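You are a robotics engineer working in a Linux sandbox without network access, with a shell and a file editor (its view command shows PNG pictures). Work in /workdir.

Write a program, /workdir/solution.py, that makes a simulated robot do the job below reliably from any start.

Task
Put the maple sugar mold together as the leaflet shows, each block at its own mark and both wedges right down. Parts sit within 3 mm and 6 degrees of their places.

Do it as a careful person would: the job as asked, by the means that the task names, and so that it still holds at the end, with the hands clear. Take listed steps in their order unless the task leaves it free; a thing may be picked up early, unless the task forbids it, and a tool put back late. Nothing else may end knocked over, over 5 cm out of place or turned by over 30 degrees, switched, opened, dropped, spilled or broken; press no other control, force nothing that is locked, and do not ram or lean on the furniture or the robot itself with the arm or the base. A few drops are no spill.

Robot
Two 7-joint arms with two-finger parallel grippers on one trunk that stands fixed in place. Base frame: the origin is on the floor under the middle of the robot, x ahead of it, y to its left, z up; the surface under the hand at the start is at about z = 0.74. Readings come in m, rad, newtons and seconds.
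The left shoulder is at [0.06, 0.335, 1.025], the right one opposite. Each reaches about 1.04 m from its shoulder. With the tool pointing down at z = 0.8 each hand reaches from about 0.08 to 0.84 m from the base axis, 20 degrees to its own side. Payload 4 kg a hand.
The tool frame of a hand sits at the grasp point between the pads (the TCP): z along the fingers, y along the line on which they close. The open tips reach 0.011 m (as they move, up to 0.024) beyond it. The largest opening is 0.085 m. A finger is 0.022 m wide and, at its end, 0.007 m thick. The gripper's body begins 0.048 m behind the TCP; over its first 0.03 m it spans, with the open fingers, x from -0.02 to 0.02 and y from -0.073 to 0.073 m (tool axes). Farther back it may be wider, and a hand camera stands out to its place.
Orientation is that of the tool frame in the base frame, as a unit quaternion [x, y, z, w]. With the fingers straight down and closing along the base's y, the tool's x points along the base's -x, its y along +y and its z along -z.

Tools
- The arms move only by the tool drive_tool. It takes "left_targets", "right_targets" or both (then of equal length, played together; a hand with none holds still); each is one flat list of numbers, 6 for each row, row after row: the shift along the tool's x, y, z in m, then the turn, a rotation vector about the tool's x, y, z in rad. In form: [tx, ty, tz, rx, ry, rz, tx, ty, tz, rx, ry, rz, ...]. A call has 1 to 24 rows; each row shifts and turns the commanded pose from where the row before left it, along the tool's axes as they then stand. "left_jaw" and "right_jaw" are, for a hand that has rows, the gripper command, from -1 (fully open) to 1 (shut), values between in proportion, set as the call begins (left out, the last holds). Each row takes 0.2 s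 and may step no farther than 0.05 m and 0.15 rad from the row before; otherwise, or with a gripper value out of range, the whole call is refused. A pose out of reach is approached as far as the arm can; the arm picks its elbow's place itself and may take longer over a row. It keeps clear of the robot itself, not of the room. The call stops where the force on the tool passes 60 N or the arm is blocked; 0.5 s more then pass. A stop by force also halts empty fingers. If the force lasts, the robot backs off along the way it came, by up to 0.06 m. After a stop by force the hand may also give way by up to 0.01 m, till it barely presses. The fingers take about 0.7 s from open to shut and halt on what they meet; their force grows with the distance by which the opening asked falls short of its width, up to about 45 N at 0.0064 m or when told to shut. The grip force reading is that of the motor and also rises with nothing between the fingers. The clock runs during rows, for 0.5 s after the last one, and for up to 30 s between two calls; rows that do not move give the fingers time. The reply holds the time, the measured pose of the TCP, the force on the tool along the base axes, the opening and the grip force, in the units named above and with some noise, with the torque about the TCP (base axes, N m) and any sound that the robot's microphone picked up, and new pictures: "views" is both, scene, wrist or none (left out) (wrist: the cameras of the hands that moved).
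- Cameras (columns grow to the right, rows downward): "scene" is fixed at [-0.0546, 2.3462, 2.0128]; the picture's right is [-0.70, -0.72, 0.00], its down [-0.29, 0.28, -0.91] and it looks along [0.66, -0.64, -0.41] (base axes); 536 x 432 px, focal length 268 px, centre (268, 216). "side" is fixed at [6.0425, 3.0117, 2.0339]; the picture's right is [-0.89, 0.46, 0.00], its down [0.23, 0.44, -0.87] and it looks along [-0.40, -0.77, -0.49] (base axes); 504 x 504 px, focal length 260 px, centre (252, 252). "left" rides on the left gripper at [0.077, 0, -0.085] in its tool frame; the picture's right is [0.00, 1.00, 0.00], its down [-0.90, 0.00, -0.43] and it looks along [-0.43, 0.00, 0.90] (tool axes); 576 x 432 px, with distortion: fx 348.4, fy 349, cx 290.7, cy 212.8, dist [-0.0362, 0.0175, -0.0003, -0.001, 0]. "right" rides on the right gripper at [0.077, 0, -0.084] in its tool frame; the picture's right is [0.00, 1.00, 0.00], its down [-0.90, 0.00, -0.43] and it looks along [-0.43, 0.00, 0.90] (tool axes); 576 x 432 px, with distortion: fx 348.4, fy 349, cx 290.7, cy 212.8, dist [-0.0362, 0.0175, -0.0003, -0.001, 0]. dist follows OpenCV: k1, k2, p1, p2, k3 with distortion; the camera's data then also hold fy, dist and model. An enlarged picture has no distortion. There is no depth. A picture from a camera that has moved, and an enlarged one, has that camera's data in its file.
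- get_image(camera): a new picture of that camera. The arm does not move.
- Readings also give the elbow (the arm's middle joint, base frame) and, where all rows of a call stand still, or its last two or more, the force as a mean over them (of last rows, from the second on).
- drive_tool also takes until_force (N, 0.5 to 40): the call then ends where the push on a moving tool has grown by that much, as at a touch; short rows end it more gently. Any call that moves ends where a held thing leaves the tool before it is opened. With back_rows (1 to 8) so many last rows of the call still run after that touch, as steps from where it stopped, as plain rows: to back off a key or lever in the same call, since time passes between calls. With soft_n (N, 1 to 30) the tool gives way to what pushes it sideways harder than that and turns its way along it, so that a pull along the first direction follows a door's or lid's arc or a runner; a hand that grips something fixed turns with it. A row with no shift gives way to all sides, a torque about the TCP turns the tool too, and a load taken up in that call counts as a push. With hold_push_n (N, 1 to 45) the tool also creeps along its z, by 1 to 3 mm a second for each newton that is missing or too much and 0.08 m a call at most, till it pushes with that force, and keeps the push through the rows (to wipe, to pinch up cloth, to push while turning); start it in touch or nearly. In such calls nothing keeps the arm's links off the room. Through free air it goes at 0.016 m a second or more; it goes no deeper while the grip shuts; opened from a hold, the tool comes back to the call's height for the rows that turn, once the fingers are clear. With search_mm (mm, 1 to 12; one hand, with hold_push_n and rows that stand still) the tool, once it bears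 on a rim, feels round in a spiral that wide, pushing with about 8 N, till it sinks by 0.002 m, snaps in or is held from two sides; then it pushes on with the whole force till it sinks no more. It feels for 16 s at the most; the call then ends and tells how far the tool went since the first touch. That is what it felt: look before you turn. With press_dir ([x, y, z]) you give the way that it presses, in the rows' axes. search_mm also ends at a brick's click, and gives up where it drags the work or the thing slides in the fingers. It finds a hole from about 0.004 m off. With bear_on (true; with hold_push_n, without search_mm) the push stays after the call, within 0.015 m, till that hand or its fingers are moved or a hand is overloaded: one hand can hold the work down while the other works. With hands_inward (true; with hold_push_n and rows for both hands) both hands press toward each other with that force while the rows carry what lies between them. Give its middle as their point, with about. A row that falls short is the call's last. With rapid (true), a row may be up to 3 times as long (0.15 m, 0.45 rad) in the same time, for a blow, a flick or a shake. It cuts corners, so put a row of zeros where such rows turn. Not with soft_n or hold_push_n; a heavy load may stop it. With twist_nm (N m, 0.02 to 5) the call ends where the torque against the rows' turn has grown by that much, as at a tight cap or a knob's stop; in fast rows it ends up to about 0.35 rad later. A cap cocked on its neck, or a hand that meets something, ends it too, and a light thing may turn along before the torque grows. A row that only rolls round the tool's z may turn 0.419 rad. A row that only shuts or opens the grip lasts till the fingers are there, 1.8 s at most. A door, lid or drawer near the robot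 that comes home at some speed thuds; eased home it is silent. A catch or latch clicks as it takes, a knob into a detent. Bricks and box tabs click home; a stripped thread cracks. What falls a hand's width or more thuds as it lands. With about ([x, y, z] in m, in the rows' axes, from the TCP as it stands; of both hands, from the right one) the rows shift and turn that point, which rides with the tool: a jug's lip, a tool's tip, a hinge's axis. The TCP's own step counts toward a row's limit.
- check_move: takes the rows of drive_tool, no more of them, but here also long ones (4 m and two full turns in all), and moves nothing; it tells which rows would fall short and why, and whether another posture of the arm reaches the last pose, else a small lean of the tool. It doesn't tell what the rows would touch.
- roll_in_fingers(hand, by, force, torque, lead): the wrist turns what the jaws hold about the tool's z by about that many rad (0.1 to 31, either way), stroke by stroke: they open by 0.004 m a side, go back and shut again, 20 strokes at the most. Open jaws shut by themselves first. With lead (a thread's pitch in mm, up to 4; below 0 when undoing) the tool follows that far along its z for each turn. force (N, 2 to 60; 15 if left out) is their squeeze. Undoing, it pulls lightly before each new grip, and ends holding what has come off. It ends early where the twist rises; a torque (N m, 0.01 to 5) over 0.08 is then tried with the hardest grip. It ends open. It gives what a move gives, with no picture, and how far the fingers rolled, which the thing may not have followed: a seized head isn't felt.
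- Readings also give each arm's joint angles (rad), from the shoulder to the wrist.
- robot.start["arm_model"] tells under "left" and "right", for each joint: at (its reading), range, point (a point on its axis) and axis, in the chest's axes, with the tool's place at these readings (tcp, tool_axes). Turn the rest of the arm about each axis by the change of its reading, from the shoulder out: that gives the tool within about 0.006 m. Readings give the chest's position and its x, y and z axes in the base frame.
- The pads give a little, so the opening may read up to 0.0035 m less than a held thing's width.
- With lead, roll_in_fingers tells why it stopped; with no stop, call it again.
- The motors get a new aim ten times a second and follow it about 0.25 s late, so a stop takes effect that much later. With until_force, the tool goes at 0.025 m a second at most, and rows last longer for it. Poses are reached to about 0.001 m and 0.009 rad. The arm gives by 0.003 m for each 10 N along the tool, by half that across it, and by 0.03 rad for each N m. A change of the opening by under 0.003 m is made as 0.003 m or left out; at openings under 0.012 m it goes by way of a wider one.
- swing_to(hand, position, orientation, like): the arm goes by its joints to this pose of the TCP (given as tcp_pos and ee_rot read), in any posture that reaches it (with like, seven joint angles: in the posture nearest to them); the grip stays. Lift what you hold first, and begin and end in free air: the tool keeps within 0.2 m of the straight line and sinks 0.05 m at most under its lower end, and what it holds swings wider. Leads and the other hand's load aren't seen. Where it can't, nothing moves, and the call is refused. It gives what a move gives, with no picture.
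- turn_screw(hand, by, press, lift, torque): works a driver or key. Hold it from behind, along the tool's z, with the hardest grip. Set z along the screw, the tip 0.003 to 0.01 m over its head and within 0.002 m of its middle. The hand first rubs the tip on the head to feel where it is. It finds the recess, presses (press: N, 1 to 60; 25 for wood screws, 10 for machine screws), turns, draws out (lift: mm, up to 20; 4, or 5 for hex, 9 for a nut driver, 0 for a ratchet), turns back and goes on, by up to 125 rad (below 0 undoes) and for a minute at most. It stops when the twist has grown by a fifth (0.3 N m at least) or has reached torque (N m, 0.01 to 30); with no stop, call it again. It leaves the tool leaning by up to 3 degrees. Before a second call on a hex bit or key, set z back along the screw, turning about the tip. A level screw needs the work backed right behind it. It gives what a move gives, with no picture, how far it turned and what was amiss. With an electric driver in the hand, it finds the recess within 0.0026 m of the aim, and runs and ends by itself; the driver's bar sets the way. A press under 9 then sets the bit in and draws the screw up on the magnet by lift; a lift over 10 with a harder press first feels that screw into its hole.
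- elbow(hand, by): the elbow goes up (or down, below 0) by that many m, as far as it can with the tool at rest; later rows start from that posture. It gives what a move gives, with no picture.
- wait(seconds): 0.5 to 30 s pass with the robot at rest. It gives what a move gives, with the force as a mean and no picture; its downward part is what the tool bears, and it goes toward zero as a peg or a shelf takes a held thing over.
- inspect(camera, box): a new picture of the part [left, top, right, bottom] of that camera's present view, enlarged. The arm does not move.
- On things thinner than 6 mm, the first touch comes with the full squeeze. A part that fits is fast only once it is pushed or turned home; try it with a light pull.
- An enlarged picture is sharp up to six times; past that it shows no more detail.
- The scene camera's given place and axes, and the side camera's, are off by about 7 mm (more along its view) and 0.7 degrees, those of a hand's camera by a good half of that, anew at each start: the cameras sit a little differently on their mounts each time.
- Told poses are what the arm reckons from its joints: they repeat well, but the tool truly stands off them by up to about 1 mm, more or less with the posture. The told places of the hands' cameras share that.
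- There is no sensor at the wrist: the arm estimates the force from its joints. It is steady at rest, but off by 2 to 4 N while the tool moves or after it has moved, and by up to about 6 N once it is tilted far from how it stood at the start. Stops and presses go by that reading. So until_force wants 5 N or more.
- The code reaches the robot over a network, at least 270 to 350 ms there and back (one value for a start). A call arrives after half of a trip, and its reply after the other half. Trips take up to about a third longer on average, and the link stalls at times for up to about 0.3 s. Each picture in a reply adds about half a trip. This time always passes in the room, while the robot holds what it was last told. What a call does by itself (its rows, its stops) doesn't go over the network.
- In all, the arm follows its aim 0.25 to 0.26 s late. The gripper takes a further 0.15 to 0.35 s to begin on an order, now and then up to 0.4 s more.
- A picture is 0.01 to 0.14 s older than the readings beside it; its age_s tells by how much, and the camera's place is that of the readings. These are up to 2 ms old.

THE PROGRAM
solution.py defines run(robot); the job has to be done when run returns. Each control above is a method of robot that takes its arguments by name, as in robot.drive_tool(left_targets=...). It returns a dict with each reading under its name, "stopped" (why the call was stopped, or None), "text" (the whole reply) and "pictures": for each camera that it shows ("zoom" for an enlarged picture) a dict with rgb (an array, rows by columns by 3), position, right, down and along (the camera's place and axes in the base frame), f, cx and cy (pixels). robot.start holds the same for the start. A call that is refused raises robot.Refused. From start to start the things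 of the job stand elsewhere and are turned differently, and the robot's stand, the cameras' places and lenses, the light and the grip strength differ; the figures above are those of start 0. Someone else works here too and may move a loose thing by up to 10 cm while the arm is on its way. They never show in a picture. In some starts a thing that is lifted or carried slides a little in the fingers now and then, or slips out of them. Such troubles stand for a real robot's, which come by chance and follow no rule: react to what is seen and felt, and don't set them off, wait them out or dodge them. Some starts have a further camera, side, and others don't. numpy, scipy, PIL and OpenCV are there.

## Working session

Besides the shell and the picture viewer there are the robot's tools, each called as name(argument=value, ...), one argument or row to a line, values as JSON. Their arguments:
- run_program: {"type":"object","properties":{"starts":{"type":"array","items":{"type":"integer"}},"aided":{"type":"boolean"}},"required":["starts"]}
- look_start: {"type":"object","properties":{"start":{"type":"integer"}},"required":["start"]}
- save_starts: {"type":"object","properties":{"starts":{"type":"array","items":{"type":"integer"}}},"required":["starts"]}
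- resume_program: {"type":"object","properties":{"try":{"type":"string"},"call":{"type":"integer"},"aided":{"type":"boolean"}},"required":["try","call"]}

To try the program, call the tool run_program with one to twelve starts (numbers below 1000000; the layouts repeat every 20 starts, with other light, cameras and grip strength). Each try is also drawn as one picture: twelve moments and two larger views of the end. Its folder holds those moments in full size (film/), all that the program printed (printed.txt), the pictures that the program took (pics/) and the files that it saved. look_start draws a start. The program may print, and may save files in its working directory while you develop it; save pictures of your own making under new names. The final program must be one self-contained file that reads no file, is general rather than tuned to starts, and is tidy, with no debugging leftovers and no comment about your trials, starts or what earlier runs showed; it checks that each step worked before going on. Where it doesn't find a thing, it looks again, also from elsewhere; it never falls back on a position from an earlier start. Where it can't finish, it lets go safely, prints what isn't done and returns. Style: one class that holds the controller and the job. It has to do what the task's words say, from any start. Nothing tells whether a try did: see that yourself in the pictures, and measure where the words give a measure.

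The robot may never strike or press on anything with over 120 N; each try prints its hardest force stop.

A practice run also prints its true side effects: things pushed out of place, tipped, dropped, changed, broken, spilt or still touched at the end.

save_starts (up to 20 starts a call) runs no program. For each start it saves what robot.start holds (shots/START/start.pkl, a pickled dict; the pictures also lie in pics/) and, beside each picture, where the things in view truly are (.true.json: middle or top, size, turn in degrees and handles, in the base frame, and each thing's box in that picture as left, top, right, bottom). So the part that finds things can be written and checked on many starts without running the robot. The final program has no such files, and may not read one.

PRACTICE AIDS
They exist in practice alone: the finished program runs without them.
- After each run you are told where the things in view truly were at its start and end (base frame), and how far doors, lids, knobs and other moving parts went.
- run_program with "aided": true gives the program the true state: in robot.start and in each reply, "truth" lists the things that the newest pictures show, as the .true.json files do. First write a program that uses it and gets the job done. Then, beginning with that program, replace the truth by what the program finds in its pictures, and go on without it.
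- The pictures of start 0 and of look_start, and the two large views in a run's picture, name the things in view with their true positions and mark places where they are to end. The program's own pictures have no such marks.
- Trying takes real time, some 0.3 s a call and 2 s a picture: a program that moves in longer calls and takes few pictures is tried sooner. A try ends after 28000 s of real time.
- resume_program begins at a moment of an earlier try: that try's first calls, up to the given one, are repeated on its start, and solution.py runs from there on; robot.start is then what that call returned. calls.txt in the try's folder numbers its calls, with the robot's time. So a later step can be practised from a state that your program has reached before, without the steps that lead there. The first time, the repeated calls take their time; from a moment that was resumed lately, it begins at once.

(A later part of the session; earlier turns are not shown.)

```bash
cd /workdir && dev/make.sh && wc -l src/*.py solution.py && cat dev/make.sh && cat dev/lg.sh
```

```text
1770 solution.py
   198 src/a_geom.py
   262 src/b_parts.py
   117 src/c_vision.py
   234 src/d_search.py
   850 src/e_job.py
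  1770 solution.py
  3431 total
#!/bin/sh
# make.sh [final | run start call]
cd /workdir; cat src/[a-e]_*.py > solution.py
if [ "$1" != final ]; then
  cat dev/debug_tail.py >> solution.py
  if [ -n "$3" ]; then echo "RESUME = '/workdir/runs/$(printf %03d $1)_start$2/state$3.pkl'" >> solution.py; else echo "RESUME = None" >> solution.py; fi
fi
python -m py_compile solution.py && wc -l solution.py
#!/bin/sh
f=$(ls -d /workdir/runs/$(printf %03d $1)_start$2)/log.txt
sed -e 's/stopped in row \([0-9]*\) ([a-z]* hand): the force on the tool changed by as much.*/TOUCH\1/' -e 's/; the commanded pose.*//' -e 's/stopped in row [0-9]* ([a-z]* hand)://' -e 's/ gap / g/' -e 's/  */ /g' -e 's/\[ /[/g' $f | cut -c1-230
```

```bash
cd /workdir && cat src/a_geom.py src/b_parts.py
```

```text
"""Puts the maple sugar mold together with two arms and their hand cameras."""
import heapq
import itertools
from contextlib import suppress
from functools import lru_cache
from types import SimpleNamespace as Record

import cv2
import numpy as np
from numpy.linalg import inv as inverse
from scipy.optimize import least_squares
from scipy.spatial import ConvexHull
from scipy.spatial.transform import Rotation

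MM = 1e-3
DEG = np.pi / 180
UP = np.array([0.0, 0.0, 1.0])


# ---------------------------------------------------------------- poses (4 x 4 matrices)

def pose_of(position=(0, 0, 0), rotation=np.eye(3)):
    pose = np.eye(4)
    pose[:3, :3], pose[:3, 3] = rotation, position
    return pose


def shift(x=0.0, y=0.0, z=0.0):
    return pose_of((x, y, z))


def turn(axis, angle):
    """Rotation about the x, y or z axis."""
    return pose_of(rotation=cv2.Rodrigues(angle * np.eye(3)['xyz'.index(axis)])[0])


def apply(pose, points):
    return np.asarray(points) @ pose[:3, :3].T + pose[:3, 3]


def nudged(pose, twist):
    """The pose shifted and turned about its own origin by a twist given in the outer frame."""
    twist = np.asarray(twist, float)
    return pose_of(pose[:3, 3] + twist[:3], cv2.Rodrigues(twist[3:])[0] @ pose[:3, :3])


def twist_between(start, end):
    """The twist with which nudged() takes start to end."""
    rotation = Rotation.from_matrix(end[:3, :3] @ start[:3, :3].T)
    return np.r_[end[:3, 3] - start[:3, 3], rotation.as_rotvec()]


def apart(one, other):
    """Distance and angle between two poses."""
    twist = twist_between(one, other)
    return np.linalg.norm(twist[:3]), np.linalg.norm(twist[3:])


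def raised(pose, height, direction=UP):
    return shift(*(height * direction)) @ pose


def levelled(pose):
    return pose_of(pose[:3, 3]) @ turn('z', np.arctan2(pose[1, 0], pose[0, 0]))


def wrapped(angle):
    return (angle + np.pi) % (2 * np.pi) - np.pi


def unit(vectors):
    return vectors / np.maximum(np.linalg.norm(vectors, axis=-1, keepdims=True), 1e-12)


# ---------------------------------------------------------------- shapes (unions of convex solids)

def box(xs, ys, zs):
    return np.array(list(itertools.product(xs, ys, zs)), float)


def span(middle, width):
    return middle - width / 2, middle + width / 2


def bevelled(xs, ys, zs, bevel):
    limits = np.array([xs, ys, zs], float)
    inner = limits + [bevel, -bevel]
    return np.vstack([box(*np.where(np.arange(3)[:, None] == axis, limits, inner)) for axis in range(3)])


def rectangle(xs, ys, z):
    return box(xs, ys, [z])[[0, 1, 3, 2]]


def ring(x, y, z, radius, count=16):
    angles = np.arange(count) * 2 * np.pi / count
    return np.c_[x + radius * np.cos(angles), y + radius * np.sin(angles), np.full(count, z)]


def faces_of(solids):
    """Face planes (normal, offset) of convex solids, repeated to one length."""
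    faces = [np.unique(ConvexHull(solid).equations.round(9), axis=0) for solid in solids]
    count = max(map(len, faces))
    return np.array([np.resize(planes, (count, 4)) for planes in faces])


def clearance(faces, points):
    """Roughly how far each point lies outside the solids; negative inside."""
    heights = points @ faces[..., :3].reshape(-1, 3).T + faces[..., 3].ravel()
    return heights.reshape(len(points), *faces.shape[:2]).max(2).min(1)


def hidden(faces, eye, points):
    """Whether the solids cut the line of sight from the eye to each point."""
    height = faces[..., :3] @ eye + faces[..., 3]
    slope = ((points - eye) @ faces[..., :3].reshape(-1, 3).T).reshape(len(points), *height.shape)
    cut = -height / np.where(np.abs(slope) < 1e-12, 1e-12, slope)
    enter = np.where(slope < 0, cut, 0).max(2)
    leave = np.where(slope >= 0, cut, 1).min(2)
    return (enter < np.minimum(leave, 1)).any(1)


def creases_of(solid, step):
    """Rows of point, direction and the two face normals, sampled along the edges of a convex solid."""
    hull = ConvexHull(solid)
    for face, neighbours in enumerate(hull.neighbors):
        for other in neighbours[neighbours > face]:
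            normals = hull.equations[[face, other], :3]
            if normals[0] @ normals[1] < 0.999:
                start, end = solid[np.intersect1d(hull.simplices[face], hull.simplices[other])]
                yield from ((point, unit(end - start), *normals) for point in points_along(start, end, step))


def points_along(start, end, step):
    count = max(1, round(np.linalg.norm(end - start) / step))
    return start + (np.arange(count)[:, None] + 0.5) / count * (end - start)


def make_shape(kind, sharp=(), smooth=(), outlines=(), relief=0.0, step=2.0, sanding=0.15):
    """A shape from millimetre data, with sample points along its creases and flat outlines.

    The creases of the smooth solids show only where they lie on the silhouette. With a relief, the outlines
    (clockwise) stand that high, and show at their foot on the near side.
    """
    solids = [solid * MM for solid in (*sharp, *smooth)]
    faces = faces_of(solids)
    creases = [np.array(list(creases_of(solid, step * MM))) for solid in solids]
    for rows in creases[:len(sharp)]:
        rows[:, 2:] = 0
    creases = np.vstack(creases)
    points, directions = creases[:, 0], creases[:, 1]
    across = unit(np.cross(directions, np.eye(3)[np.abs(directions).argmin(1)]))
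    angles = (np.arange(32) + 0.5)[:, None, None] * np.pi / 16
    spokes = np.cos(angles) * across + np.sin(angles) * np.cross(directions, across)
    free = np.array([clearance(faces, points + 0.2 * MM * spoke) > 0 for spoke in spokes])
    outward, opening = unit((spokes * free[..., None]).sum(0)), free.sum(0)
    probes = points + 0.1 * MM * outward
    creases[opening > 20, 0] -= sanding * MM * outward[opening > 20]
    rows = list(np.concatenate([creases, probes[:, None]], 1)[(opening > 0) & (opening != 16)])
    for outline in outlines:
        for start, end in zip(outline * MM, np.roll(outline, -1, 0) * MM):
            way = unit(end - start)
            for top, normal in ((relief, UP), (0, -UP)) if relief else ((0, 0 * UP),):
                rows += [(point, way, normal, np.cross(UP, way), point + 0.3 * MM * UP)
                         for point in points_along(start, end, step * MM) + top * MM * UP]
    rows, corners = np.array(rows), np.vstack(solids)
    frame = np.vstack([corners, [solid.mean(0) for solid in solids], rows[::max(1, int(4 / step)), 0]])
    return Record(kind=kind, solids=solids, faces=faces, points=rows[:, 0], directions=rows[:, 1], normals=rows[:, 2:4],
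                  probes=rows[:, 4], corners=corners[ConvexHull(corners).vertices], frame=frame,
                  low=corners.min(0), high=corners.max(0), middle=(corners.min(0) + corners.max(0)) / 2)


def joined(kind, bodies):
    """One rigid shape made of several bodies (pairs of shape and pose)."""
    count = max(shape.faces.shape[1] for shape, _ in bodies)
    faces = np.vstack([shape.faces.take(range(count), 1, mode='wrap') @ inverse(pose) for shape, pose in bodies])
    places = {name: np.vstack([apply(pose, getattr(shape, name)) for shape, pose in bodies])
              for name in ('points', 'probes', 'frame', 'corners')}
    ways = {name: np.vstack([getattr(shape, name) @ pose[:3, :3].T for shape, pose in bodies])
            for name in ('directions', 'normals')}
    low, high = places['frame'].min(0), places['frame'].max(0)
    return Record(kind=kind, faces=faces, low=low, high=high, middle=(low + high) / 2, **places, **ways)


def room_around(shape, pose, others, enough=0.03):
    """The least gap between a body and the others; negative where they overlap."""
    least = enough
    for other, at in others:
        relative = inverse(at) @ pose
        corners = apply(relative, shape.corners)
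        if (corners.min(0) > other.high + least).any() or (corners.max(0) < other.low - least).any():
            continue
        for points, solid in ((apply(relative, shape.frame), other), (apply(inverse(relative), other.frame), shape)):
            margin = max(least, 0)
            points = points[((points > solid.low - margin) & (points < solid.high + margin)).all(1)]
            if len(points):
                least = min(least, clearance(solid.faces, points).min())
    return least


# ---------------------------------------------------------------- the kit (millimetres, origins at the foot)

PLATE = 18                      # height of the base's plate
MIDLINE = 3.5                   # the mold's middle, across the base
PINS = [(x, MIDLINE + y) for x in (-113, 113) for y in (-37, 37)]
MARKS = {'tree': -58, 'heart': 0, 'star': 58}
BOARD = 11                      # height of the boards on which the parts wait


def motif(name, scale=1.0, at=(0, 0, 16)):
    """Outline of a block's picture."""
    if name == 'tree':
        half = np.array([(0, 19), (7, 7.7), (3.6, 7.7), (10.8, -2.5), (5.5, -2.5), (14, -13), (2.2, -13), (2.2, -19)])
        outline = np.vstack([half, half[:0:-1] * (-1, 1)])
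    elif name == 'star':
        angles = np.arange(10) * np.pi / 5
        outline = np.c_[np.sin(angles), np.cos(angles)] * np.tile([19.5, 8.7], 5)[:, None] - (0, 1.5)
    else:
        t = np.arange(24) * np.pi / 12
        height = 13 * np.cos(t) - 5 * np.cos(2 * t) - 2 * np.cos(3 * t) - np.cos(4 * t)
        outline = 1.08 * np.c_[16 * np.sin(t) ** 3, height + 2.4]
    return np.c_[outline * scale, np.zeros(len(outline))] + at


def base_shape():
    studs = [bevelled(span(x, 20), span(MIDLINE, 20), (0, PLATE + 7), 1) for x in MARKS.values()]
    studs.append(bevelled(span(-87, 8), span(MIDLINE, 64.5), (0, 63), 1))
    studs = [np.maximum(stud, (-999, -999, PLATE)) for stud in studs]
    pins = [np.vstack([ring(x, y, PLATE + z, r, 12) for z, r in ((0, 4), (13, 4), (17, 2))]) for x, y in PINS]
    marks = [motif(name, 0.47, (x, -56, PLATE)) for name, x in MARKS.items()]
    return make_shape('base', [box(span(0, 285.3), span(0, 137.4), (2, PLATE))], studs + pins, marks)


def side_shape():
    lands = np.reshape([-101.3, *(edge for x in (-87, -29, 29, 87) for edge in span(x, 9.3)), 101.3], (5, 2))
    solids = [box(span(0, 202.6), (-9, 4), (0, 45))] + [box(xs, (4, 9), (0, 45)) for xs in lands]
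    for end in (-1, 1):
        solids += [box((101.3 * end, 124.7 * end), (-9, 9), (0, 39)), box((124.7 * end, 135 * end), (-9, 9), (0, 45))]
    return make_shape('side', solids, outlines=[ring(x, 0, 39, 4.7) for x in (-113, 113)])


def yoke_shape():
    across = span(0, 22)
    legs = [np.vstack([box(across, (51 * end, 63 * end), (6, 26)), box(across, (54 * end, 63 * end), [0])])
            for end in (-1, 1)]
    return make_shape('yoke', [box(across, span(0, 126), (26, 44)), *legs], step=1.5, sanding=0.05,
                      outlines=[rectangle(span(0, 11.3), span(-46.7, 9.5), 44)])


def wedge_shape():
    stem = np.vstack([box(span(0, 10), span(0, 7.9), (12.5, 40)), box(span(0, 10), span(0, 2), [0])])
    return make_shape('wedge', smooth=[stem, bevelled(span(0, 22), span(0, 14), (40, 58), 1.3)], step=1)


def divider_shape():
    slab = np.vstack([box(span(0, 8), span(0, 64.6), (4, 60)), box(span(0, 8), span(0, 58.6), [0])])
    return make_shape('divider', [slab], step=1.5)


def block_shape(name):
    slab = box(span(0, 48.2), span(0, 54), (0, 16))
    return make_shape(name, [slab], outlines=[motif(name)], relief=3, step=1.5, sanding=0.05)


def board_shape(name, length, width, rack):
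    return make_shape(name, [box(span(0, length), span(0, width), (4, BOARD)), box(*rack)], step=4)


def leaflet_shape():
    easel = np.vstack([box(span(0, 420), span(0, 193), [0]), box(span(0, 420), span(0, 2), [265])])
    return make_shape('leaflet', [easel], step=6)


SHAPES = {shape.kind: shape for shape in (
    base_shape(), side_shape(), yoke_shape(), wedge_shape(), divider_shape(), leaflet_shape(), *map(block_shape, MARKS),
    board_shape('frame board', 285, 225, (span(0, 120), span(85, 30), (BOARD, 41))),
    board_shape('print board', 225, 200, (span(0, 150), span(45, 80), (BOARD, 25))),
)}
FITTINGS = ('leaflet', 'frame board', 'print board')
FLAT = ('base', 'mold', *FITTINGS)      # these always stand level on the table
STOCK = {'base': 1, 'leaflet': 1, 'print board': 1, 'frame board': 1, 'side': 2, 'divider': 3,
         'tree': 1, 'heart': 1, 'star': 1, 'wedge': 2, 'yoke': 2}

# Turns that leave a part looking the same.
SYMMETRIES = {kind: [np.eye(4)] + [turn('z', np.pi)] * (kind in ('wedge', 'divider')) for kind in SHAPES}

# The faces on which a part can rest, upright first.
RESTINGS = [turn(axis, angle * DEG) for axis, angle in zip('yyyxxy', (0, 90, -90, 90, -90, 180))]

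# The push in newtons with which a kind goes in, and how far in metres it may seem to stand proud in the hand.
FITS = {'side': (10, 0.003), 'divider': (12, 0.006), 'yoke': (10, 0.0025), 'wedge': (8, 0.007),
        **dict.fromkeys(MARKS, (20, 0.002))}


def make_seat(name, kind, place, gates, mates=(), reverse=False, release=0):
    """A part's place on the base.

    The gates are the heights above it at which the part enters something, each with a sideways allowance. The mates
    are the seats of the parts that it fits into. With a release, the part is let go that high and then pressed home.
    """
    pose = shift(*np.multiply(place, MM)) @ turn('z', np.pi * reverse)
    return Record(name=name, kind=kind, pose=pose, gates=np.multiply(gates, MM), mates=mates, release=release * MM)


def leaflet_steps():
    """The seats, grouped and ordered as in the leaflet."""
    ends, sides = {'tree-end': -113, 'star-end': 113}, ('marked-edge side', 'plain-edge side')
    return [
        [make_seat(f'{kind} block', kind, (x, MIDLINE, PLATE), [(45, 1.5, 0)] * (kind == 'tree') + [(7, 0, 0)])
         for kind, x in MARKS.items()],
        [make_seat(name, 'side', (0, MIDLINE + 37 * way, PLATE), [(45, 0, way), (17, 0, 0.7 * way)], reverse=way > 0)
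         for name, way in zip(sides, (-1, 1))],
        [make_seat(f'divider after the {kind}', 'divider', (x + 29, MIDLINE, PLATE), [(45, 0, 0)], sides)
         for kind, x in MARKS.items()],
        [make_seat(f'{end} yoke', 'yoke', (x, -0.4, PLATE + 13), [(26, 0, 0.7), (6, 0, 0)], sides)
         for end, x in ends.items()],
        # A wedge that is pushed in by the hand would tip its yoke like a seesaw.
        [make_seat(f'{end} wedge', 'wedge', (x, -47.1, PLATE + 17), [(40, 0, 0.5)], [f'{end} yoke'], release=22)
         for end, x in ends.items()],
    ]


# ---------------------------------------------------------------- the hand (tool frame)

DOWN = turn('y', np.pi)         # fingers down, camera toward the robot
WIDEST = 0.085


def tip_depth(gap):
    """How far the fingertips reach beyond the TCP at this opening."""
    return np.sqrt(0.0575 ** 2 - (gap / 2 - 0.0055) ** 2) - 0.033


def pad_solid(face, tip, side, thickness=6.5):
    profile = [(x, tip - z) for x, z in ((11, 37.5), (11, 4), (9.8, 1.2), (7, 0))]
    return np.array([(x * flip, side * y, z) for x, z in profile for flip in (-1, 1) for y in (face, face + thickness)])


def hand_solids(gap):
    """Fingers, links, body, camera and wrist at this opening, in millimetres."""
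    face, tip = gap / 2 / MM, tip_depth(gap) / MM
    solids = []
    for side in (-1, 1):
        back = [(6.5, 6), (9.5, 6), (13.5, 13), (13.5, 40), (6.5, 40)]
        links = [(face + 1, tip - 39), (face + 16, tip - 37), (face + 31, tip - 45), (48 + 0.6 * face, -90),
                 (0, -90), (min(face, 12), -50)]
        solids += [pad_solid(face, tip, side),
                   np.array([(x, side * (face + y), tip - z) for y, z in back for x in (-8, 8)]),
                   np.array([(x, side * y, z) for y, z in links for x in (-19, 19)])]
    return solids + [box((-20, 20), (-40, 40), (-70, -48)), box((-52, 40), (-20, 20), (-120, -76)),
                     np.vstack([ring(0, 0, z, 47, 8) for z in (-72, -350)]),
                     box((40, 102), (-18, 18), (-120, -76)), box((40, 85), (-47, 47), (-170, -125))]


@lru_cache(maxsize=None)
def hand_parts(millimetres):
    solids = hand_solids(millimetres * MM)
    return Record(whole=make_shape('hand', solids, step=5), jaws=make_shape('hand', solids[:7], step=20),
                  unpadded=make_shape('hand', [solids[index] for index in (2, 5, 6, 7, 8, 9, 10)], step=5))


def hand_at(gap):
    """The whole hand, the jaws that its camera sees, and what lies behind the fingers, at this opening."""
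    return hand_parts(int(np.clip(round(gap / MM), 0, 85)))


# Where a kind can be gripped: the middle and size of a box, a cost for each axis along which the jaws may close,
# and a cost for each centimetre between the grip and the box's middle.
HANDLES = {
    'base': [((-87, MIDLINE, 42), (8, 64.5, 42), {1: 0, 0: 1}, 0.1)],
    'side': [((0, 0, 22.5), (200, 18, 45), {1: 0, 2: 0.5}, 0.25)],
    'yoke': [((0, 0, 35), (22, 126, 18), {0: 0, 2: 0.5}, 0.1)],
    'wedge': [((0, 0, 49), (22, 14, 18), {0: 0, 1: 1}, 0.5), ((0, 0, 25), (10, 7.9, 24), {0: 0.5, 1: 0.5}, 0.2)],
    'divider': [((0, 0, 30), (8, 64.6, 60), {0: 0, 1: 1, 2: 1}, 0.3)],
    **{kind: [((0, 0, 8), (48.2, 54, 16), {0: 0, 1: 0}, 0.5)] for kind in MARKS},
}


def grasps_across(middle, size, axis, lever_cost):
    """Tool poses that grip a box across one axis, each with a cost that favours broad, balanced holds."""
    closing = np.eye(3)[axis]
    face = box(*([0] if index == axis else np.arange(0.5, length) - length / 2 for index, length in enumerate(size)))
    for angle in np.arange(0, 360, 15) * DEG:
        approach = cv2.Rodrigues(closing * angle)[0] @ np.roll(closing, 1)
        lateral = np.cross(closing, approach)
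        across, along = face @ lateral, face @ approach
        count = int((across.max() - 4) / 6)
        for offset, depth in itertools.product(np.arange(-count, count + 1) * 6, (5, 7, 9, 11, 14, 18, 23)):
            band = np.abs(across - offset) < 10
            tip = along[band].min() + depth
            touched = face[band & (along < tip)]
            if len(touched) >= 45:
                tcp = (middle + offset * lateral + tip * approach) * MM - tip_depth(size[axis] * MM) * approach
                cost = 2.5 * np.exp(-len(touched) / 200) + lever_cost * np.linalg.norm(touched.mean(0)) / 10
                yield from ((pose_of(tcp, np.c_[flip * lateral, flip * closing, approach]), cost) for flip in (1, -1))


@lru_cache(maxsize=None)
def grasps_for(kind):
    """Tool poses in the part's frame, with the widths gripped and the costs."""
    grasps = [(pose, size[axis] * MM, cost + extra)
              for middle, size, axes, lever_cost in HANDLES[kind] for axis, extra in axes.items()
              for pose, cost in grasps_across(middle, size, axis, lever_cost)]
    poses, widths, costs = map(np.array, zip(*grasps))
    return Record(poses=poses, widths=widths, costs=costs)


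# ---------------------------------------------------------------- the arms

HANDS = {'left': 1, 'right': -1}
SHOULDER = {hand: np.array([0.06, 0.335 * way, 1.025]) for hand, way in HANDS.items()}
WRIST_LENGTH = 0.31             # from the wrist's middle to the TCP
ARM_LENGTH = 0.728              # from the shoulder to the wrist's middle, nearly stretched


def wrist_from(hand, poses):
    """Where the wrist stands from the shoulder for one or many tool poses."""
    return poses[..., :3, 3] - WRIST_LENGTH * poses[..., :3, 2] - SHOULDER[hand]


def heading(poses):
    """How far the tool is turned about the vertical, whatever its lean."""
    return np.arctan2(-poses[..., 1, 0] - poses[..., 0, 1], poses[..., 1, 1] - poses[..., 0, 0])


def bearing(hand, poses):
    wrist = wrist_from(hand, poses)
    return np.arctan2(wrist[..., 1], wrist[..., 0])


def strain(hand, poses):
    """A cost for tool poses: it grows near the arm's limits, and is infinite beyond them."""
    wrist = wrist_from(hand, poses)
    stretch = np.linalg.norm(wrist, axis=-1)
    lean = np.arccos(np.clip(-poses[..., 2, 2], -1, 1))
    roll_left = np.abs(wrapped(heading(poses) - bearing(hand, poses)))
    backward = (poses[..., :3, 2] * unit(wrist)).sum(-1)
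    cost = (lean / (25 * DEG)) ** 1.5 + np.maximum(stretch - ARM_LENGTH + 0.03, 0) * 30
    cost = cost + 1.5 * np.maximum(0.8 - roll_left, 0) + 6 * np.maximum(-0.35 - backward, 0)
    return np.where((stretch < ARM_LENGTH) & (stretch > 0.2), cost, np.inf)


def glide(start, end, spin=None, step=0.04, swivel=0.14):
    """Evenly spaced poses from start (left out) to end, turning about the vertical by spin on the way."""
    spin = wrapped(heading(end) - heading(start)) if spin is None else spin
    rest = twist_between(start, turn('z', -spin) @ end)[3:]
    way = end[:3, 3] - start[:3, 3]
    count = int(np.ceil(max(np.linalg.norm(way) / step, (abs(spin) + np.linalg.norm(rest)) / swivel, 1)))
    return [nudged(nudged(start, np.r_[way, rest] * share), np.r_[0, 0, 0, 0, 0, spin * share])
            for share in np.arange(1, count + 1) / count]


def swayed(poses, direction):
    """The poses moved a little to and fro, with which a part slips past a rim that it just misses."""
    return [raised(pose, 0.0011 * np.sin(index * np.pi / 4), direction) for index, pose in enumerate(poses)]


def rows_through(poses):
    """The drive rows that lead from the first pose through the others."""
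    return [twist_between(np.eye(4), inverse(one) @ other) for one, other in zip(poses, poses[1:])]
```

```bash
cd /workdir && cat src/c_vision.py src/d_search.py
```

```text
# ---------------------------------------------------------------- pictures

def project(view, points):
    local = apply(inverse(view.camera), points)
    return local[..., :2] / np.maximum(local[..., 2:], 0.01) * view.focal + view.centre


def in_frame(view, pixels, margin=3):
    size = np.array(view.image.shape[1::-1])
    return ((pixels > margin) & (pixels < size - 1 - margin)).all(-1)


def unobstructed(view, points, bodies):
    """Which points none of the bodies (pairs of shape and pose) hides from the camera."""
    seen = np.ones(len(points), bool)
    eye = view.camera[:3, 3]
    sight = unit(points - eye)
    for shape, pose in bodies:
        middle = apply(pose, shape.middle) - eye
        radius = np.linalg.norm(shape.high - shape.low) / 2
        near = seen & (middle @ middle - (sight @ middle) ** 2 < radius ** 2)
        if near.any():
            into = inverse(pose)
            seen[near] = ~hidden(shape.faces, apply(into, eye), apply(into, points[near]))
    return seen


def edge_profiles(view, shape, pose, others, reach, most):
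    """Edge strength across each visible crease, reach pixels either way, and how a twist moves the crease."""
    points = apply(pose, shape.points)
    facing = np.einsum('nki,ni->nk', shape.normals, shape.points - apply(inverse(pose), view.camera[:3, 3]))
    chosen = np.flatnonzero(in_frame(view, project(view, points)) & (facing.prod(1) <= 0))
    chosen = chosen[::max(1, len(chosen) // (2 * most))]
    chosen = chosen[unobstructed(view, apply(pose, shape.probes[chosen]), [(shape, pose), *view.hand_bodies, *others])]
    points = points[chosen]
    pixels = project(view, points)
    along = project(view, points + MM * shape.directions[chosen] @ pose[:3, :3].T) - pixels
    normal = unit(along) @ [[0, 1], [-1, 0]]
    offsets = np.arange(-reach - 1, reach + 2)
    if not len(chosen):
        return chosen, np.zeros((0, 2 * reach + 1)), np.zeros((0, 6))
    colours = 0
    for aside in (-1.2, 0, 1.2):
        grid = ((pixels + aside * unit(along))[:, None] + offsets[:, None] * normal[:, None]).astype(np.float32)
        colours = colours + cv2.remap(view.image, grid, None, cv2.INTER_LINEAR, borderMode=cv2.BORDER_REPLICATE) / 3
    strength = np.linalg.norm(colours[:, 2:] - colours[:, :-2], axis=2)
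    strength /= np.sqrt(colours.mean((1, 2)) / 255 + 0.1)[:, None] * 25
    moved = np.stack([project(view, points + 1e-4 * axis) - pixels for axis in np.eye(3)], 2) / 1e-4
    slope = np.einsum('ni,nij->nj', normal, moved)
    return chosen, strength, np.c_[slope, np.cross(points - pose[:3, 3], slope)]


def nearest_edges(strength, expected):
    """Sub-pixel offset and weight of the edge that lies nearest to the expected offset in each profile."""
    before, here, after = strength[:, :-2], strength[:, 1:-1], strength[:, 2:]
    peak = (here > before) & (here >= after) & (here > 0.25)
    offsets = np.arange(here.shape[1]) - here.shape[1] // 2
    offsets = offsets + 0.5 * (before - after) / np.minimum(before - 2 * here + after, -1e-6)
    appeal = np.where(peak, np.sqrt(np.minimum(here, 3)) / (1 + ((offsets - expected[:, None]) / 1.5) ** 2), 0)
    best = np.arange(len(here)), appeal.argmax(1)
    return np.where(peak[best], offsets[best], 99), np.minimum(here[best], 1) * peak[best]


def coarse_twist(strength, slopes, spread, rng):
    """The twist, within about the spread, that lays the most creases on edges (cross-entropy search)."""
    reach = strength.shape[1] // 2
    strength = np.minimum(strength, 1).astype(np.float32)
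    strength -= strength.mean(1, keepdims=True)
    rows = np.arange(len(strength)) * strength.shape[1]
    mean, scatter = np.zeros(6), np.diag(spread ** 2)
    for blur, count in ((reach / 8, 1500), (reach / 12, 600), (reach / 20, 400), (0.3, 300), (0.3, 300)):
        table = cv2.GaussianBlur(strength, (0, 1), max(blur, 0.3)).ravel()
        twists = np.vstack([mean, rng.multivariate_normal(mean, scatter, count, method='eigh')])
        columns = np.clip(np.rint(twists @ slopes.T).astype(int) + reach, 0, 2 * reach)
        score = table[rows + columns].mean(1) - 0.002 * ((twists / spread) ** 2).sum(1)
        best = twists[np.argsort(-score)[:15]]
        mean = best[:3].mean(0)
        scatter = np.cov(best.T) + np.diag((0.03 * spread) ** 2)
    return best[0]


def fit_pose(views, shape, guess, spread, others=(), search=True):
    """Lays the shape's creases on the pictures' edges, from a guess that is good to about the spread.

    The result tells the pose, the share of the visible creases that found an edge, and the information matrix.
    """
    spread, pose, rng = np.asarray(spread, float), guess, np.random.default_rng(0)

    def measure(reach, most):
        _, strengths, slopes = zip(*(edge_profiles(view, shape, pose, others, reach, most) for view in views))
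        return np.vstack(strengths), np.vstack(slopes)

    if search:
        for scale in (1.0, 0.35):
            slopes = measure(1, 60)[1]
            if len(slopes) < 6:
                break
            reach = int(np.clip(2.5 * scale * np.linalg.norm(slopes * spread, axis=1).max(), 4, 60))
            pose = nudged(pose, coarse_twist(*measure(reach, 400 // len(views)), scale * spread, rng))
    support, count, information = 0.0, 0, np.diag(spread ** -2)
    for _ in range(2):
        strength, slopes = measure(5, 1500)
        count = len(slopes)
        if count < 6:
            break
        twist, drift = np.zeros(6), twist_between(guess, pose)
        for width in (2.0, 1.4, 1.0, 0.8, 0.8):
            offsets, weights = nearest_edges(strength, slopes @ twist)
            misfit = offsets - slopes @ twist
            trust = weights / (1 + (misfit / width) ** 2) ** 2 * min(1, 100 / count)
            information = (slopes.T * trust) @ slopes + np.diag(spread ** -2)
            twist = np.linalg.solve(information, slopes.T @ (trust * offsets) - drift / spread ** 2)
        pose = nudged(pose, twist)
        support = np.mean(weights * np.exp(-(misfit / 1.5) ** 2))
    return Record(pose=pose, support=support, count=count, information=information)


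# ---------------------------------------------------------------- finding things by colour and bulk

# Colours relative to the green table: log(red / green), log(green / blue), log(brightness).
# Each entry is the mean, the spread, and how the first two go together.
COLOURS = {
    'table': ((0.01, 0.0, -0.1), (0.04, 0.025, 0.4), 0.0),
    'board': ((0.12, -0.19, 0.2), (0.025, 0.025, 0.4), 0.4),
    'paper': ((0.24, -0.11, 0.65), (0.02, 0.018, 0.2), 0.3),
    'wood': ((0.40, 0.21, 0.42), (0.06, 0.07, 0.28), 0.7),
    'side': ((0.62, 0.09, -0.16), (0.12, 0.12, 0.5), 0.88),
    'yoke': ((0.41, 0.02, -0.45), (0.06, 0.07, 0.5), 0.8),
    'wedge': ((0.24, -0.04, 0.55), (0.05, 0.06, 0.3), 0.75),
    'tree': ((-0.11, 0.29, -0.04), (0.08, 0.07, 0.3), 0.0),
    'heart': ((1.03, -0.02, 0.06), (0.17, 0.08, 0.3), 0.0),
    'star': ((0.42, 0.84, 0.35), (0.07, 0.26, 0.3), 0.3),
}
PAINT = {'base': ['wood'], 'divider': ['wood'], 'frame board': ['board'], 'print board': ['board'],
         'leaflet': ['paper'], **{kind: [kind] for kind in ('side', 'yoke', 'wedge', 'table')},
         **{kind: ['wood', kind] for kind in MARKS}, 'mold': ['wood', 'side', 'yoke', *MARKS]}
CELL = np.array([0.004, 0.004, 0.006])


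def colour_shares(image):
    """For each colour class, how likely each pixel is to show it."""
    light = np.log(image + 4)
    green = (light[..., 1] - light[..., [0, 2]].max(2) > 0.08) & (image[..., 1] > 30)
    light -= np.median(light[green], 0) if green.any() else 0
    tone = np.dstack([light[..., 0] - light[..., 1], light[..., 1] - light[..., 2], light.mean(2)])
    odds = {}
    for name, (mean, spread, bond) in COLOURS.items():
        u, v, w = np.moveaxis((tone - np.float32(mean)) / np.float32(spread), 2, 0)
        distance = (u * u - 2 * bond * u * v + v * v) / (1 - bond ** 2) + w * w
        odds[name] = (1 + distance / 8) ** -6 * float(np.prod(spread) * np.sqrt(1 - bond ** 2)) ** -0.5
    total = sum(odds.values()) + 0.02
    return {name: value / total for name, value in odds.items()}


def hand_mask(view):
    mask = np.zeros(view.image.shape[:2], np.uint8)
    for shape, pose in view.hand_bodies:
        for solid in shape.solids:
            outline = cv2.convexHull(np.clip(project(view, apply(pose, solid)), -1e4, 1e4).astype(np.int32))
            cv2.fillConvexPoly(mask, outline, 1)
    return cv2.dilate(mask, np.ones((9, 9))) > 0


def colour_space(views, low, high, headroom=0.0):
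    """A grid of cells between two corners, and the pixel on which each cell falls in each view.

    Loose things are sought with their lowest points up to the headroom above the grid's floor.
    """
    cells = np.stack(np.meshgrid(*map(np.arange, low, high, CELL), indexing='ij'), -1).astype(np.float32)
    sights = []
    for view in views:
        pixels = project(view, cells.reshape(-1, 3))
        seen = np.flatnonzero(in_frame(view, pixels))
        flat = np.rint(pixels[seen]).astype(np.int32) @ np.int32([1, view.image.shape[1]])
        free = ~hand_mask(view).ravel()[flat]
        view.shares = view.shares or colour_shares(view.image)
        sights.append((view.shares, seen[free].astype(np.int32), flat[free]))
    return Record(low=np.array(low), size=cells.shape[:3], sights=sights, headroom=headroom, evidence={})


def evidence_for(space, kind):
    """How well the views agree that each cell has this kind's colour."""
    if kind in space.evidence:
        return space.evidence[kind]
    total, count = np.zeros((2, np.prod(space.size)), np.float32)
    for shares, seen, flat in space.sights:
        share = sum(shares[name] for name in PAINT[kind])
        if kind in FITTINGS:
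            share = share + 0.6 * (1 - sum(shares[name] for name in {'table', 'board', *PAINT[kind]}))
        total[seen] += np.log(0.15 + 0.85 * share).ravel()[flat]
        count[seen] += 1
    space.evidence = {kind: np.exp((total - 0.3) / (count + 0.2)).reshape(space.size)}
    return space.evidence[kind]


def table_outline(views, height):
    """A convex polygon round the largest patch of the table's colour."""
    space = colour_space(views, (0.1, -0.9, height), (1.1, 0.9, height + MM))
    _, labels, stats, _ = cv2.connectedComponentsWithStats(np.uint8(evidence_for(space, 'table')[..., 0] > 0.6))
    cells = np.argwhere(np.isin(labels, 1 + np.flatnonzero(stats[1:, cv2.CC_STAT_AREA] > 1500)))
    return ConvexHull(space.low[:2] + cells * CELL[:2]).equations


def likely_poses(space, shape, resting, others, most):
    """Poses at which the shape, resting this way up, fills cells of its colour and leaves those around it free."""
    evidence, rng = evidence_for(space, shape.kind), np.random.default_rng(0)
    corners = apply(resting, shape.corners)
    low, high = corners.min(0), corners.max(0)
    radius = np.linalg.norm((high - low)[:2]) / 2
    inner = rng.uniform(low, np.minimum(high, [1, 1, low[2] + 0.06]), (12000, 3))
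    shell = inner + unit(rng.normal(size=inner.shape) * [1, 1, 0]) * (0.009 + 0.13 * radius)
    depth, gap = (clearance(shape.faces, apply(inverse(resting), points)) for points in (inner, shell))
    inner, shell = (points[(depth < -MM) & (gap > 0.003)][:100] for points in (inner, shell))
    anchor = inner[np.linalg.norm(inner - inner.mean(0), axis=1).argmin()]
    offsets = np.vstack([inner, shell]) - anchor
    weights = np.repeat([1, -0.7], len(inner)) / len(inner)

    def score(trials):
        cos, sin = np.cos(trials[:, 3:]), np.sin(trials[:, 3:])
        turned = cos * offsets[:, 0] - sin * offsets[:, 1], sin * offsets[:, 0] + cos * offsets[:, 1], offsets[:, 2]
        index = [np.clip((trials[:, [axis]] + turned[axis] - space.low[axis]) / CELL[axis] + 0.5,
                         0, space.size[axis] - 1).astype(np.int32) for axis in range(3)]
        return evidence[tuple(index)] @ weights

    lowest = space.low[2] + anchor[2] - low[2]
    highest = lowest + (0 if shape.kind in FLAT else space.headroom)
    anchors = space.low + np.argwhere(evidence > 0.45) * CELL
    anchors = rng.permutation(anchors[(anchors[:, 2] > lowest - 0.004) & (anchors[:, 2] < highest + 0.004)])[:6000]
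    for other, pose in others:
        anchors = anchors[clearance(other.faces, apply(inverse(pose), anchors)) > 0.002]
    if not len(anchors):
        return []
    trials = np.c_[anchors[rng.integers(len(anchors), size=40000)], rng.uniform(-np.pi, np.pi, 40000)]
    trials = trials[np.argsort(-np.concatenate([score(batch) for batch in np.split(trials, 10)]))[:4000]]
    found = []
    while len(trials) and len(found) < 2 * most:
        best = trials[0]
        near = np.linalg.norm(trials[:, :2] - best[:2], axis=1) < 0.012 + 0.15 * radius
        trials = trials[~(near & (np.cos(trials[:, 3] - best[3]) > 0.85))]
        for step in (0.008, 0.005, 0.003, 0.002):
            around = np.vstack([best, best + rng.normal(size=(120, 4)) * step * [1, 1, 0.4, 1 / radius]])
            around[:, 2] = np.clip(around[:, 2], lowest, highest)
            best = around[score(around).argmax()]
        if not any(np.linalg.norm(best[:2] - known[:2]) < 0.01 and np.cos(best[3] - known[3]) > 0.95
                   for _, known in found):
            found.append((score(best[None])[0], best))
    found.sort(key=lambda entry: -entry[0])
    return [shift(*best[:3]) @ turn('z', best[3]) @ shift(*-anchor) @ resting for _, best in found[:most]]


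def look_alikes(shape, pose):
    """The turns after which the shape, as it lies, has nearly the same outline."""
    turns = [('z', 2)] * (shape.kind not in ('wedge', 'divider', 'leaflet'))
    if shape.kind in (*MARKS, 'print board'):
        turns += [('z', 1), ('z', 3)]
    if pose[2, 2] < 0.7:
        turns += [('x', 2), ('y', 2)] + [('x', 1), ('x', 3)] * (shape.kind == 'divider')
    return [shift(*shape.middle) @ turn(axis, quarters * np.pi / 2) @ shift(*-shape.middle) for axis, quarters in turns]


def share_in_view(view, shape, pose):
    points = apply(pose, shape.points[::len(shape.points) // 30])
    return (in_frame(view, project(view, points)) & unobstructed(view, points, view.hand_bodies)).mean()


def best_views(views, shape, pose, most):
    """The views that show the most of the shape, and from nearest."""
    worth = [share_in_view(view, shape, pose) / np.linalg.norm(view.camera[:3, 3] - pose[:3, 3]) for view in views]
    return [views[index] for index in np.argsort(worth)[::-1][:most]]


def colour_match(views, shape, pose, others):
    """How well the pictures show the shape's colours where this pose would put them."""
    kind = shape.kind
    points = np.random.default_rng(0).uniform(shape.low, shape.high, (600, 3))
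    patches = [(points[clearance(shape.faces, points) < -MM][:100], PAINT[kind])]
    if kind in MARKS and pose[2, 2] > 0.7:
        points = box(np.arange(-20, 21, 2), np.arange(-20, 21, 2), [19])
        outline = motif(kind)[:, :2].astype(np.float32)
        depth = np.array([cv2.pointPolygonTest(outline, point[:2], True) for point in points])
        patches += [(points[depth > 1] * MM, [kind]), (points[(depth < -2.5) & (depth > -8)] * MM, ['wood'])]
    match = 1.0
    for points, names in patches:
        points, shares = apply(pose, points), [0.0]
        for view in views:
            pixels = project(view, points)
            seen = in_frame(view, pixels) & unobstructed(view, points, [*view.hand_bodies, *others])
            columns, rows = np.rint(pixels[seen]).astype(int).T
            shares.extend(sum(view.shares[name][rows, columns] for name in names))
        match = min(match, np.mean(shares))
    return match


def best_fit(views, shape, guess, others):
    """The best of the fits from a rough guess: level, tilted or turned round. Its merit also counts the colours."""
    radius = np.linalg.norm(shape.high - shape.low) / 2
    views = best_views(views, shape, guess, 4)

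    def attempt(start, slack, tilt, yaw):
        fit = fit_pose(views, shape, start, [slack, slack, 0.004, tilt, tilt, yaw], others)
        match = colour_match(views, shape, fit.pose, others)
        fit.merit = fit.support * min(match + 0.1, 1) ** 0.3 * min(fit.count / 150, 1) ** 0.5 - 0.1 * tilt
        return fit

    tilts = (0.005,) if shape.kind in FLAT else (0.01, min(0.006 / radius, 0.2))
    fits = [attempt(guess, 0.004 + 0.03 * radius, tilt, 0.02 + 0.007 / radius) for tilt in tilts]
    best = max(fits, key=lambda fit: fit.merit)
    if best.support > 0.4:
        fits += [attempt(best.pose @ twin, 0.002, 0.02, 0.03) for twin in (np.eye(4), *look_alikes(shape, best.pose))]
    return max(fits, key=lambda fit: fit.merit)


def find(views, space, shape, wanted, others):
    """Poses of up to so many things of this shape: upright, else lying on a face, else leaning on something."""
    flat, found = shape.kind in FLAT, []
    solid = [(other, pose) for other, pose in others if 'board' not in other.kind or shape.kind in FITTINGS]
    leaning = [turn(axis, angle * DEG) @ resting for resting in RESTINGS for axis in 'xy' for angle in (-24, 24)]
    rounds = [(RESTINGS[:1], 6 + 3 * wanted), (RESTINGS[1:], 4), (leaning, 2)]
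    for restings, most in rounds[:1] if flat else rounds:
        known = others + [(shape, fit.pose) for fit in found if fit.merit > 0.75]
        guesses = [pose for resting in restings for pose in likely_poses(space, shape, resting, known, most)]
        fits, found = found + [best_fit(views, shape, guess, known) for guess in guesses], []
        for fit in sorted(fits, key=lambda fit: -fit.merit):
            if fit.merit > (0.5 if flat else 0.6) and len(found) < wanted:
                if room_around(shape, fit.pose, solid + [(shape, other.pose) for other in found]) > -0.0025:
                    found.append(fit)
        if len(found) == wanted and found[-1].merit > 0.75:
            break
    return [fit.pose for fit in found]


def calibrate(views, base, height):
    """The twist for each hand's camera mount, and the base's pose, with which all views of the base agree best."""
    fits = [(view, fit_pose([view], SHAPES['base'], base, [0.008] * 3 + [0.015] * 3)) for view in views]
    fits = [(view, fit) for view, fit in fits if fit.support > 0.55 and fit.count > 150]
    wobble = np.diag([0.0005] * 3 + [0.0012] * 3) ** 2
    level = raised(levelled(base), height - base[2, 3])

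    def misfits(values):
        twists, pose = dict(zip(HANDS, values.reshape(3, 6))), nudged(level, values[12:])
        result = [values[:12] / np.tile([0.005] * 3 + [0.008] * 3, 2), values[12:] / [1, 1, 0.001, 0.001, 0.001, 1]]
        for view, fit in fits:
            camera = view.tool @ nudged(inverse(view.tool) @ view.camera, twists[view.hand])
            error = twist_between(pose, camera @ inverse(view.camera) @ fit.pose)
            result.append(np.linalg.solve(np.linalg.cholesky(4 * np.linalg.inv(fit.information) + wobble), error))
        return np.concatenate(result)

    values = least_squares(misfits, np.zeros(18), x_scale=0.001, loss='soft_l1', f_scale=2).x
    return dict(zip(HANDS, values.reshape(3, 6))), nudged(level, values[12:])
```

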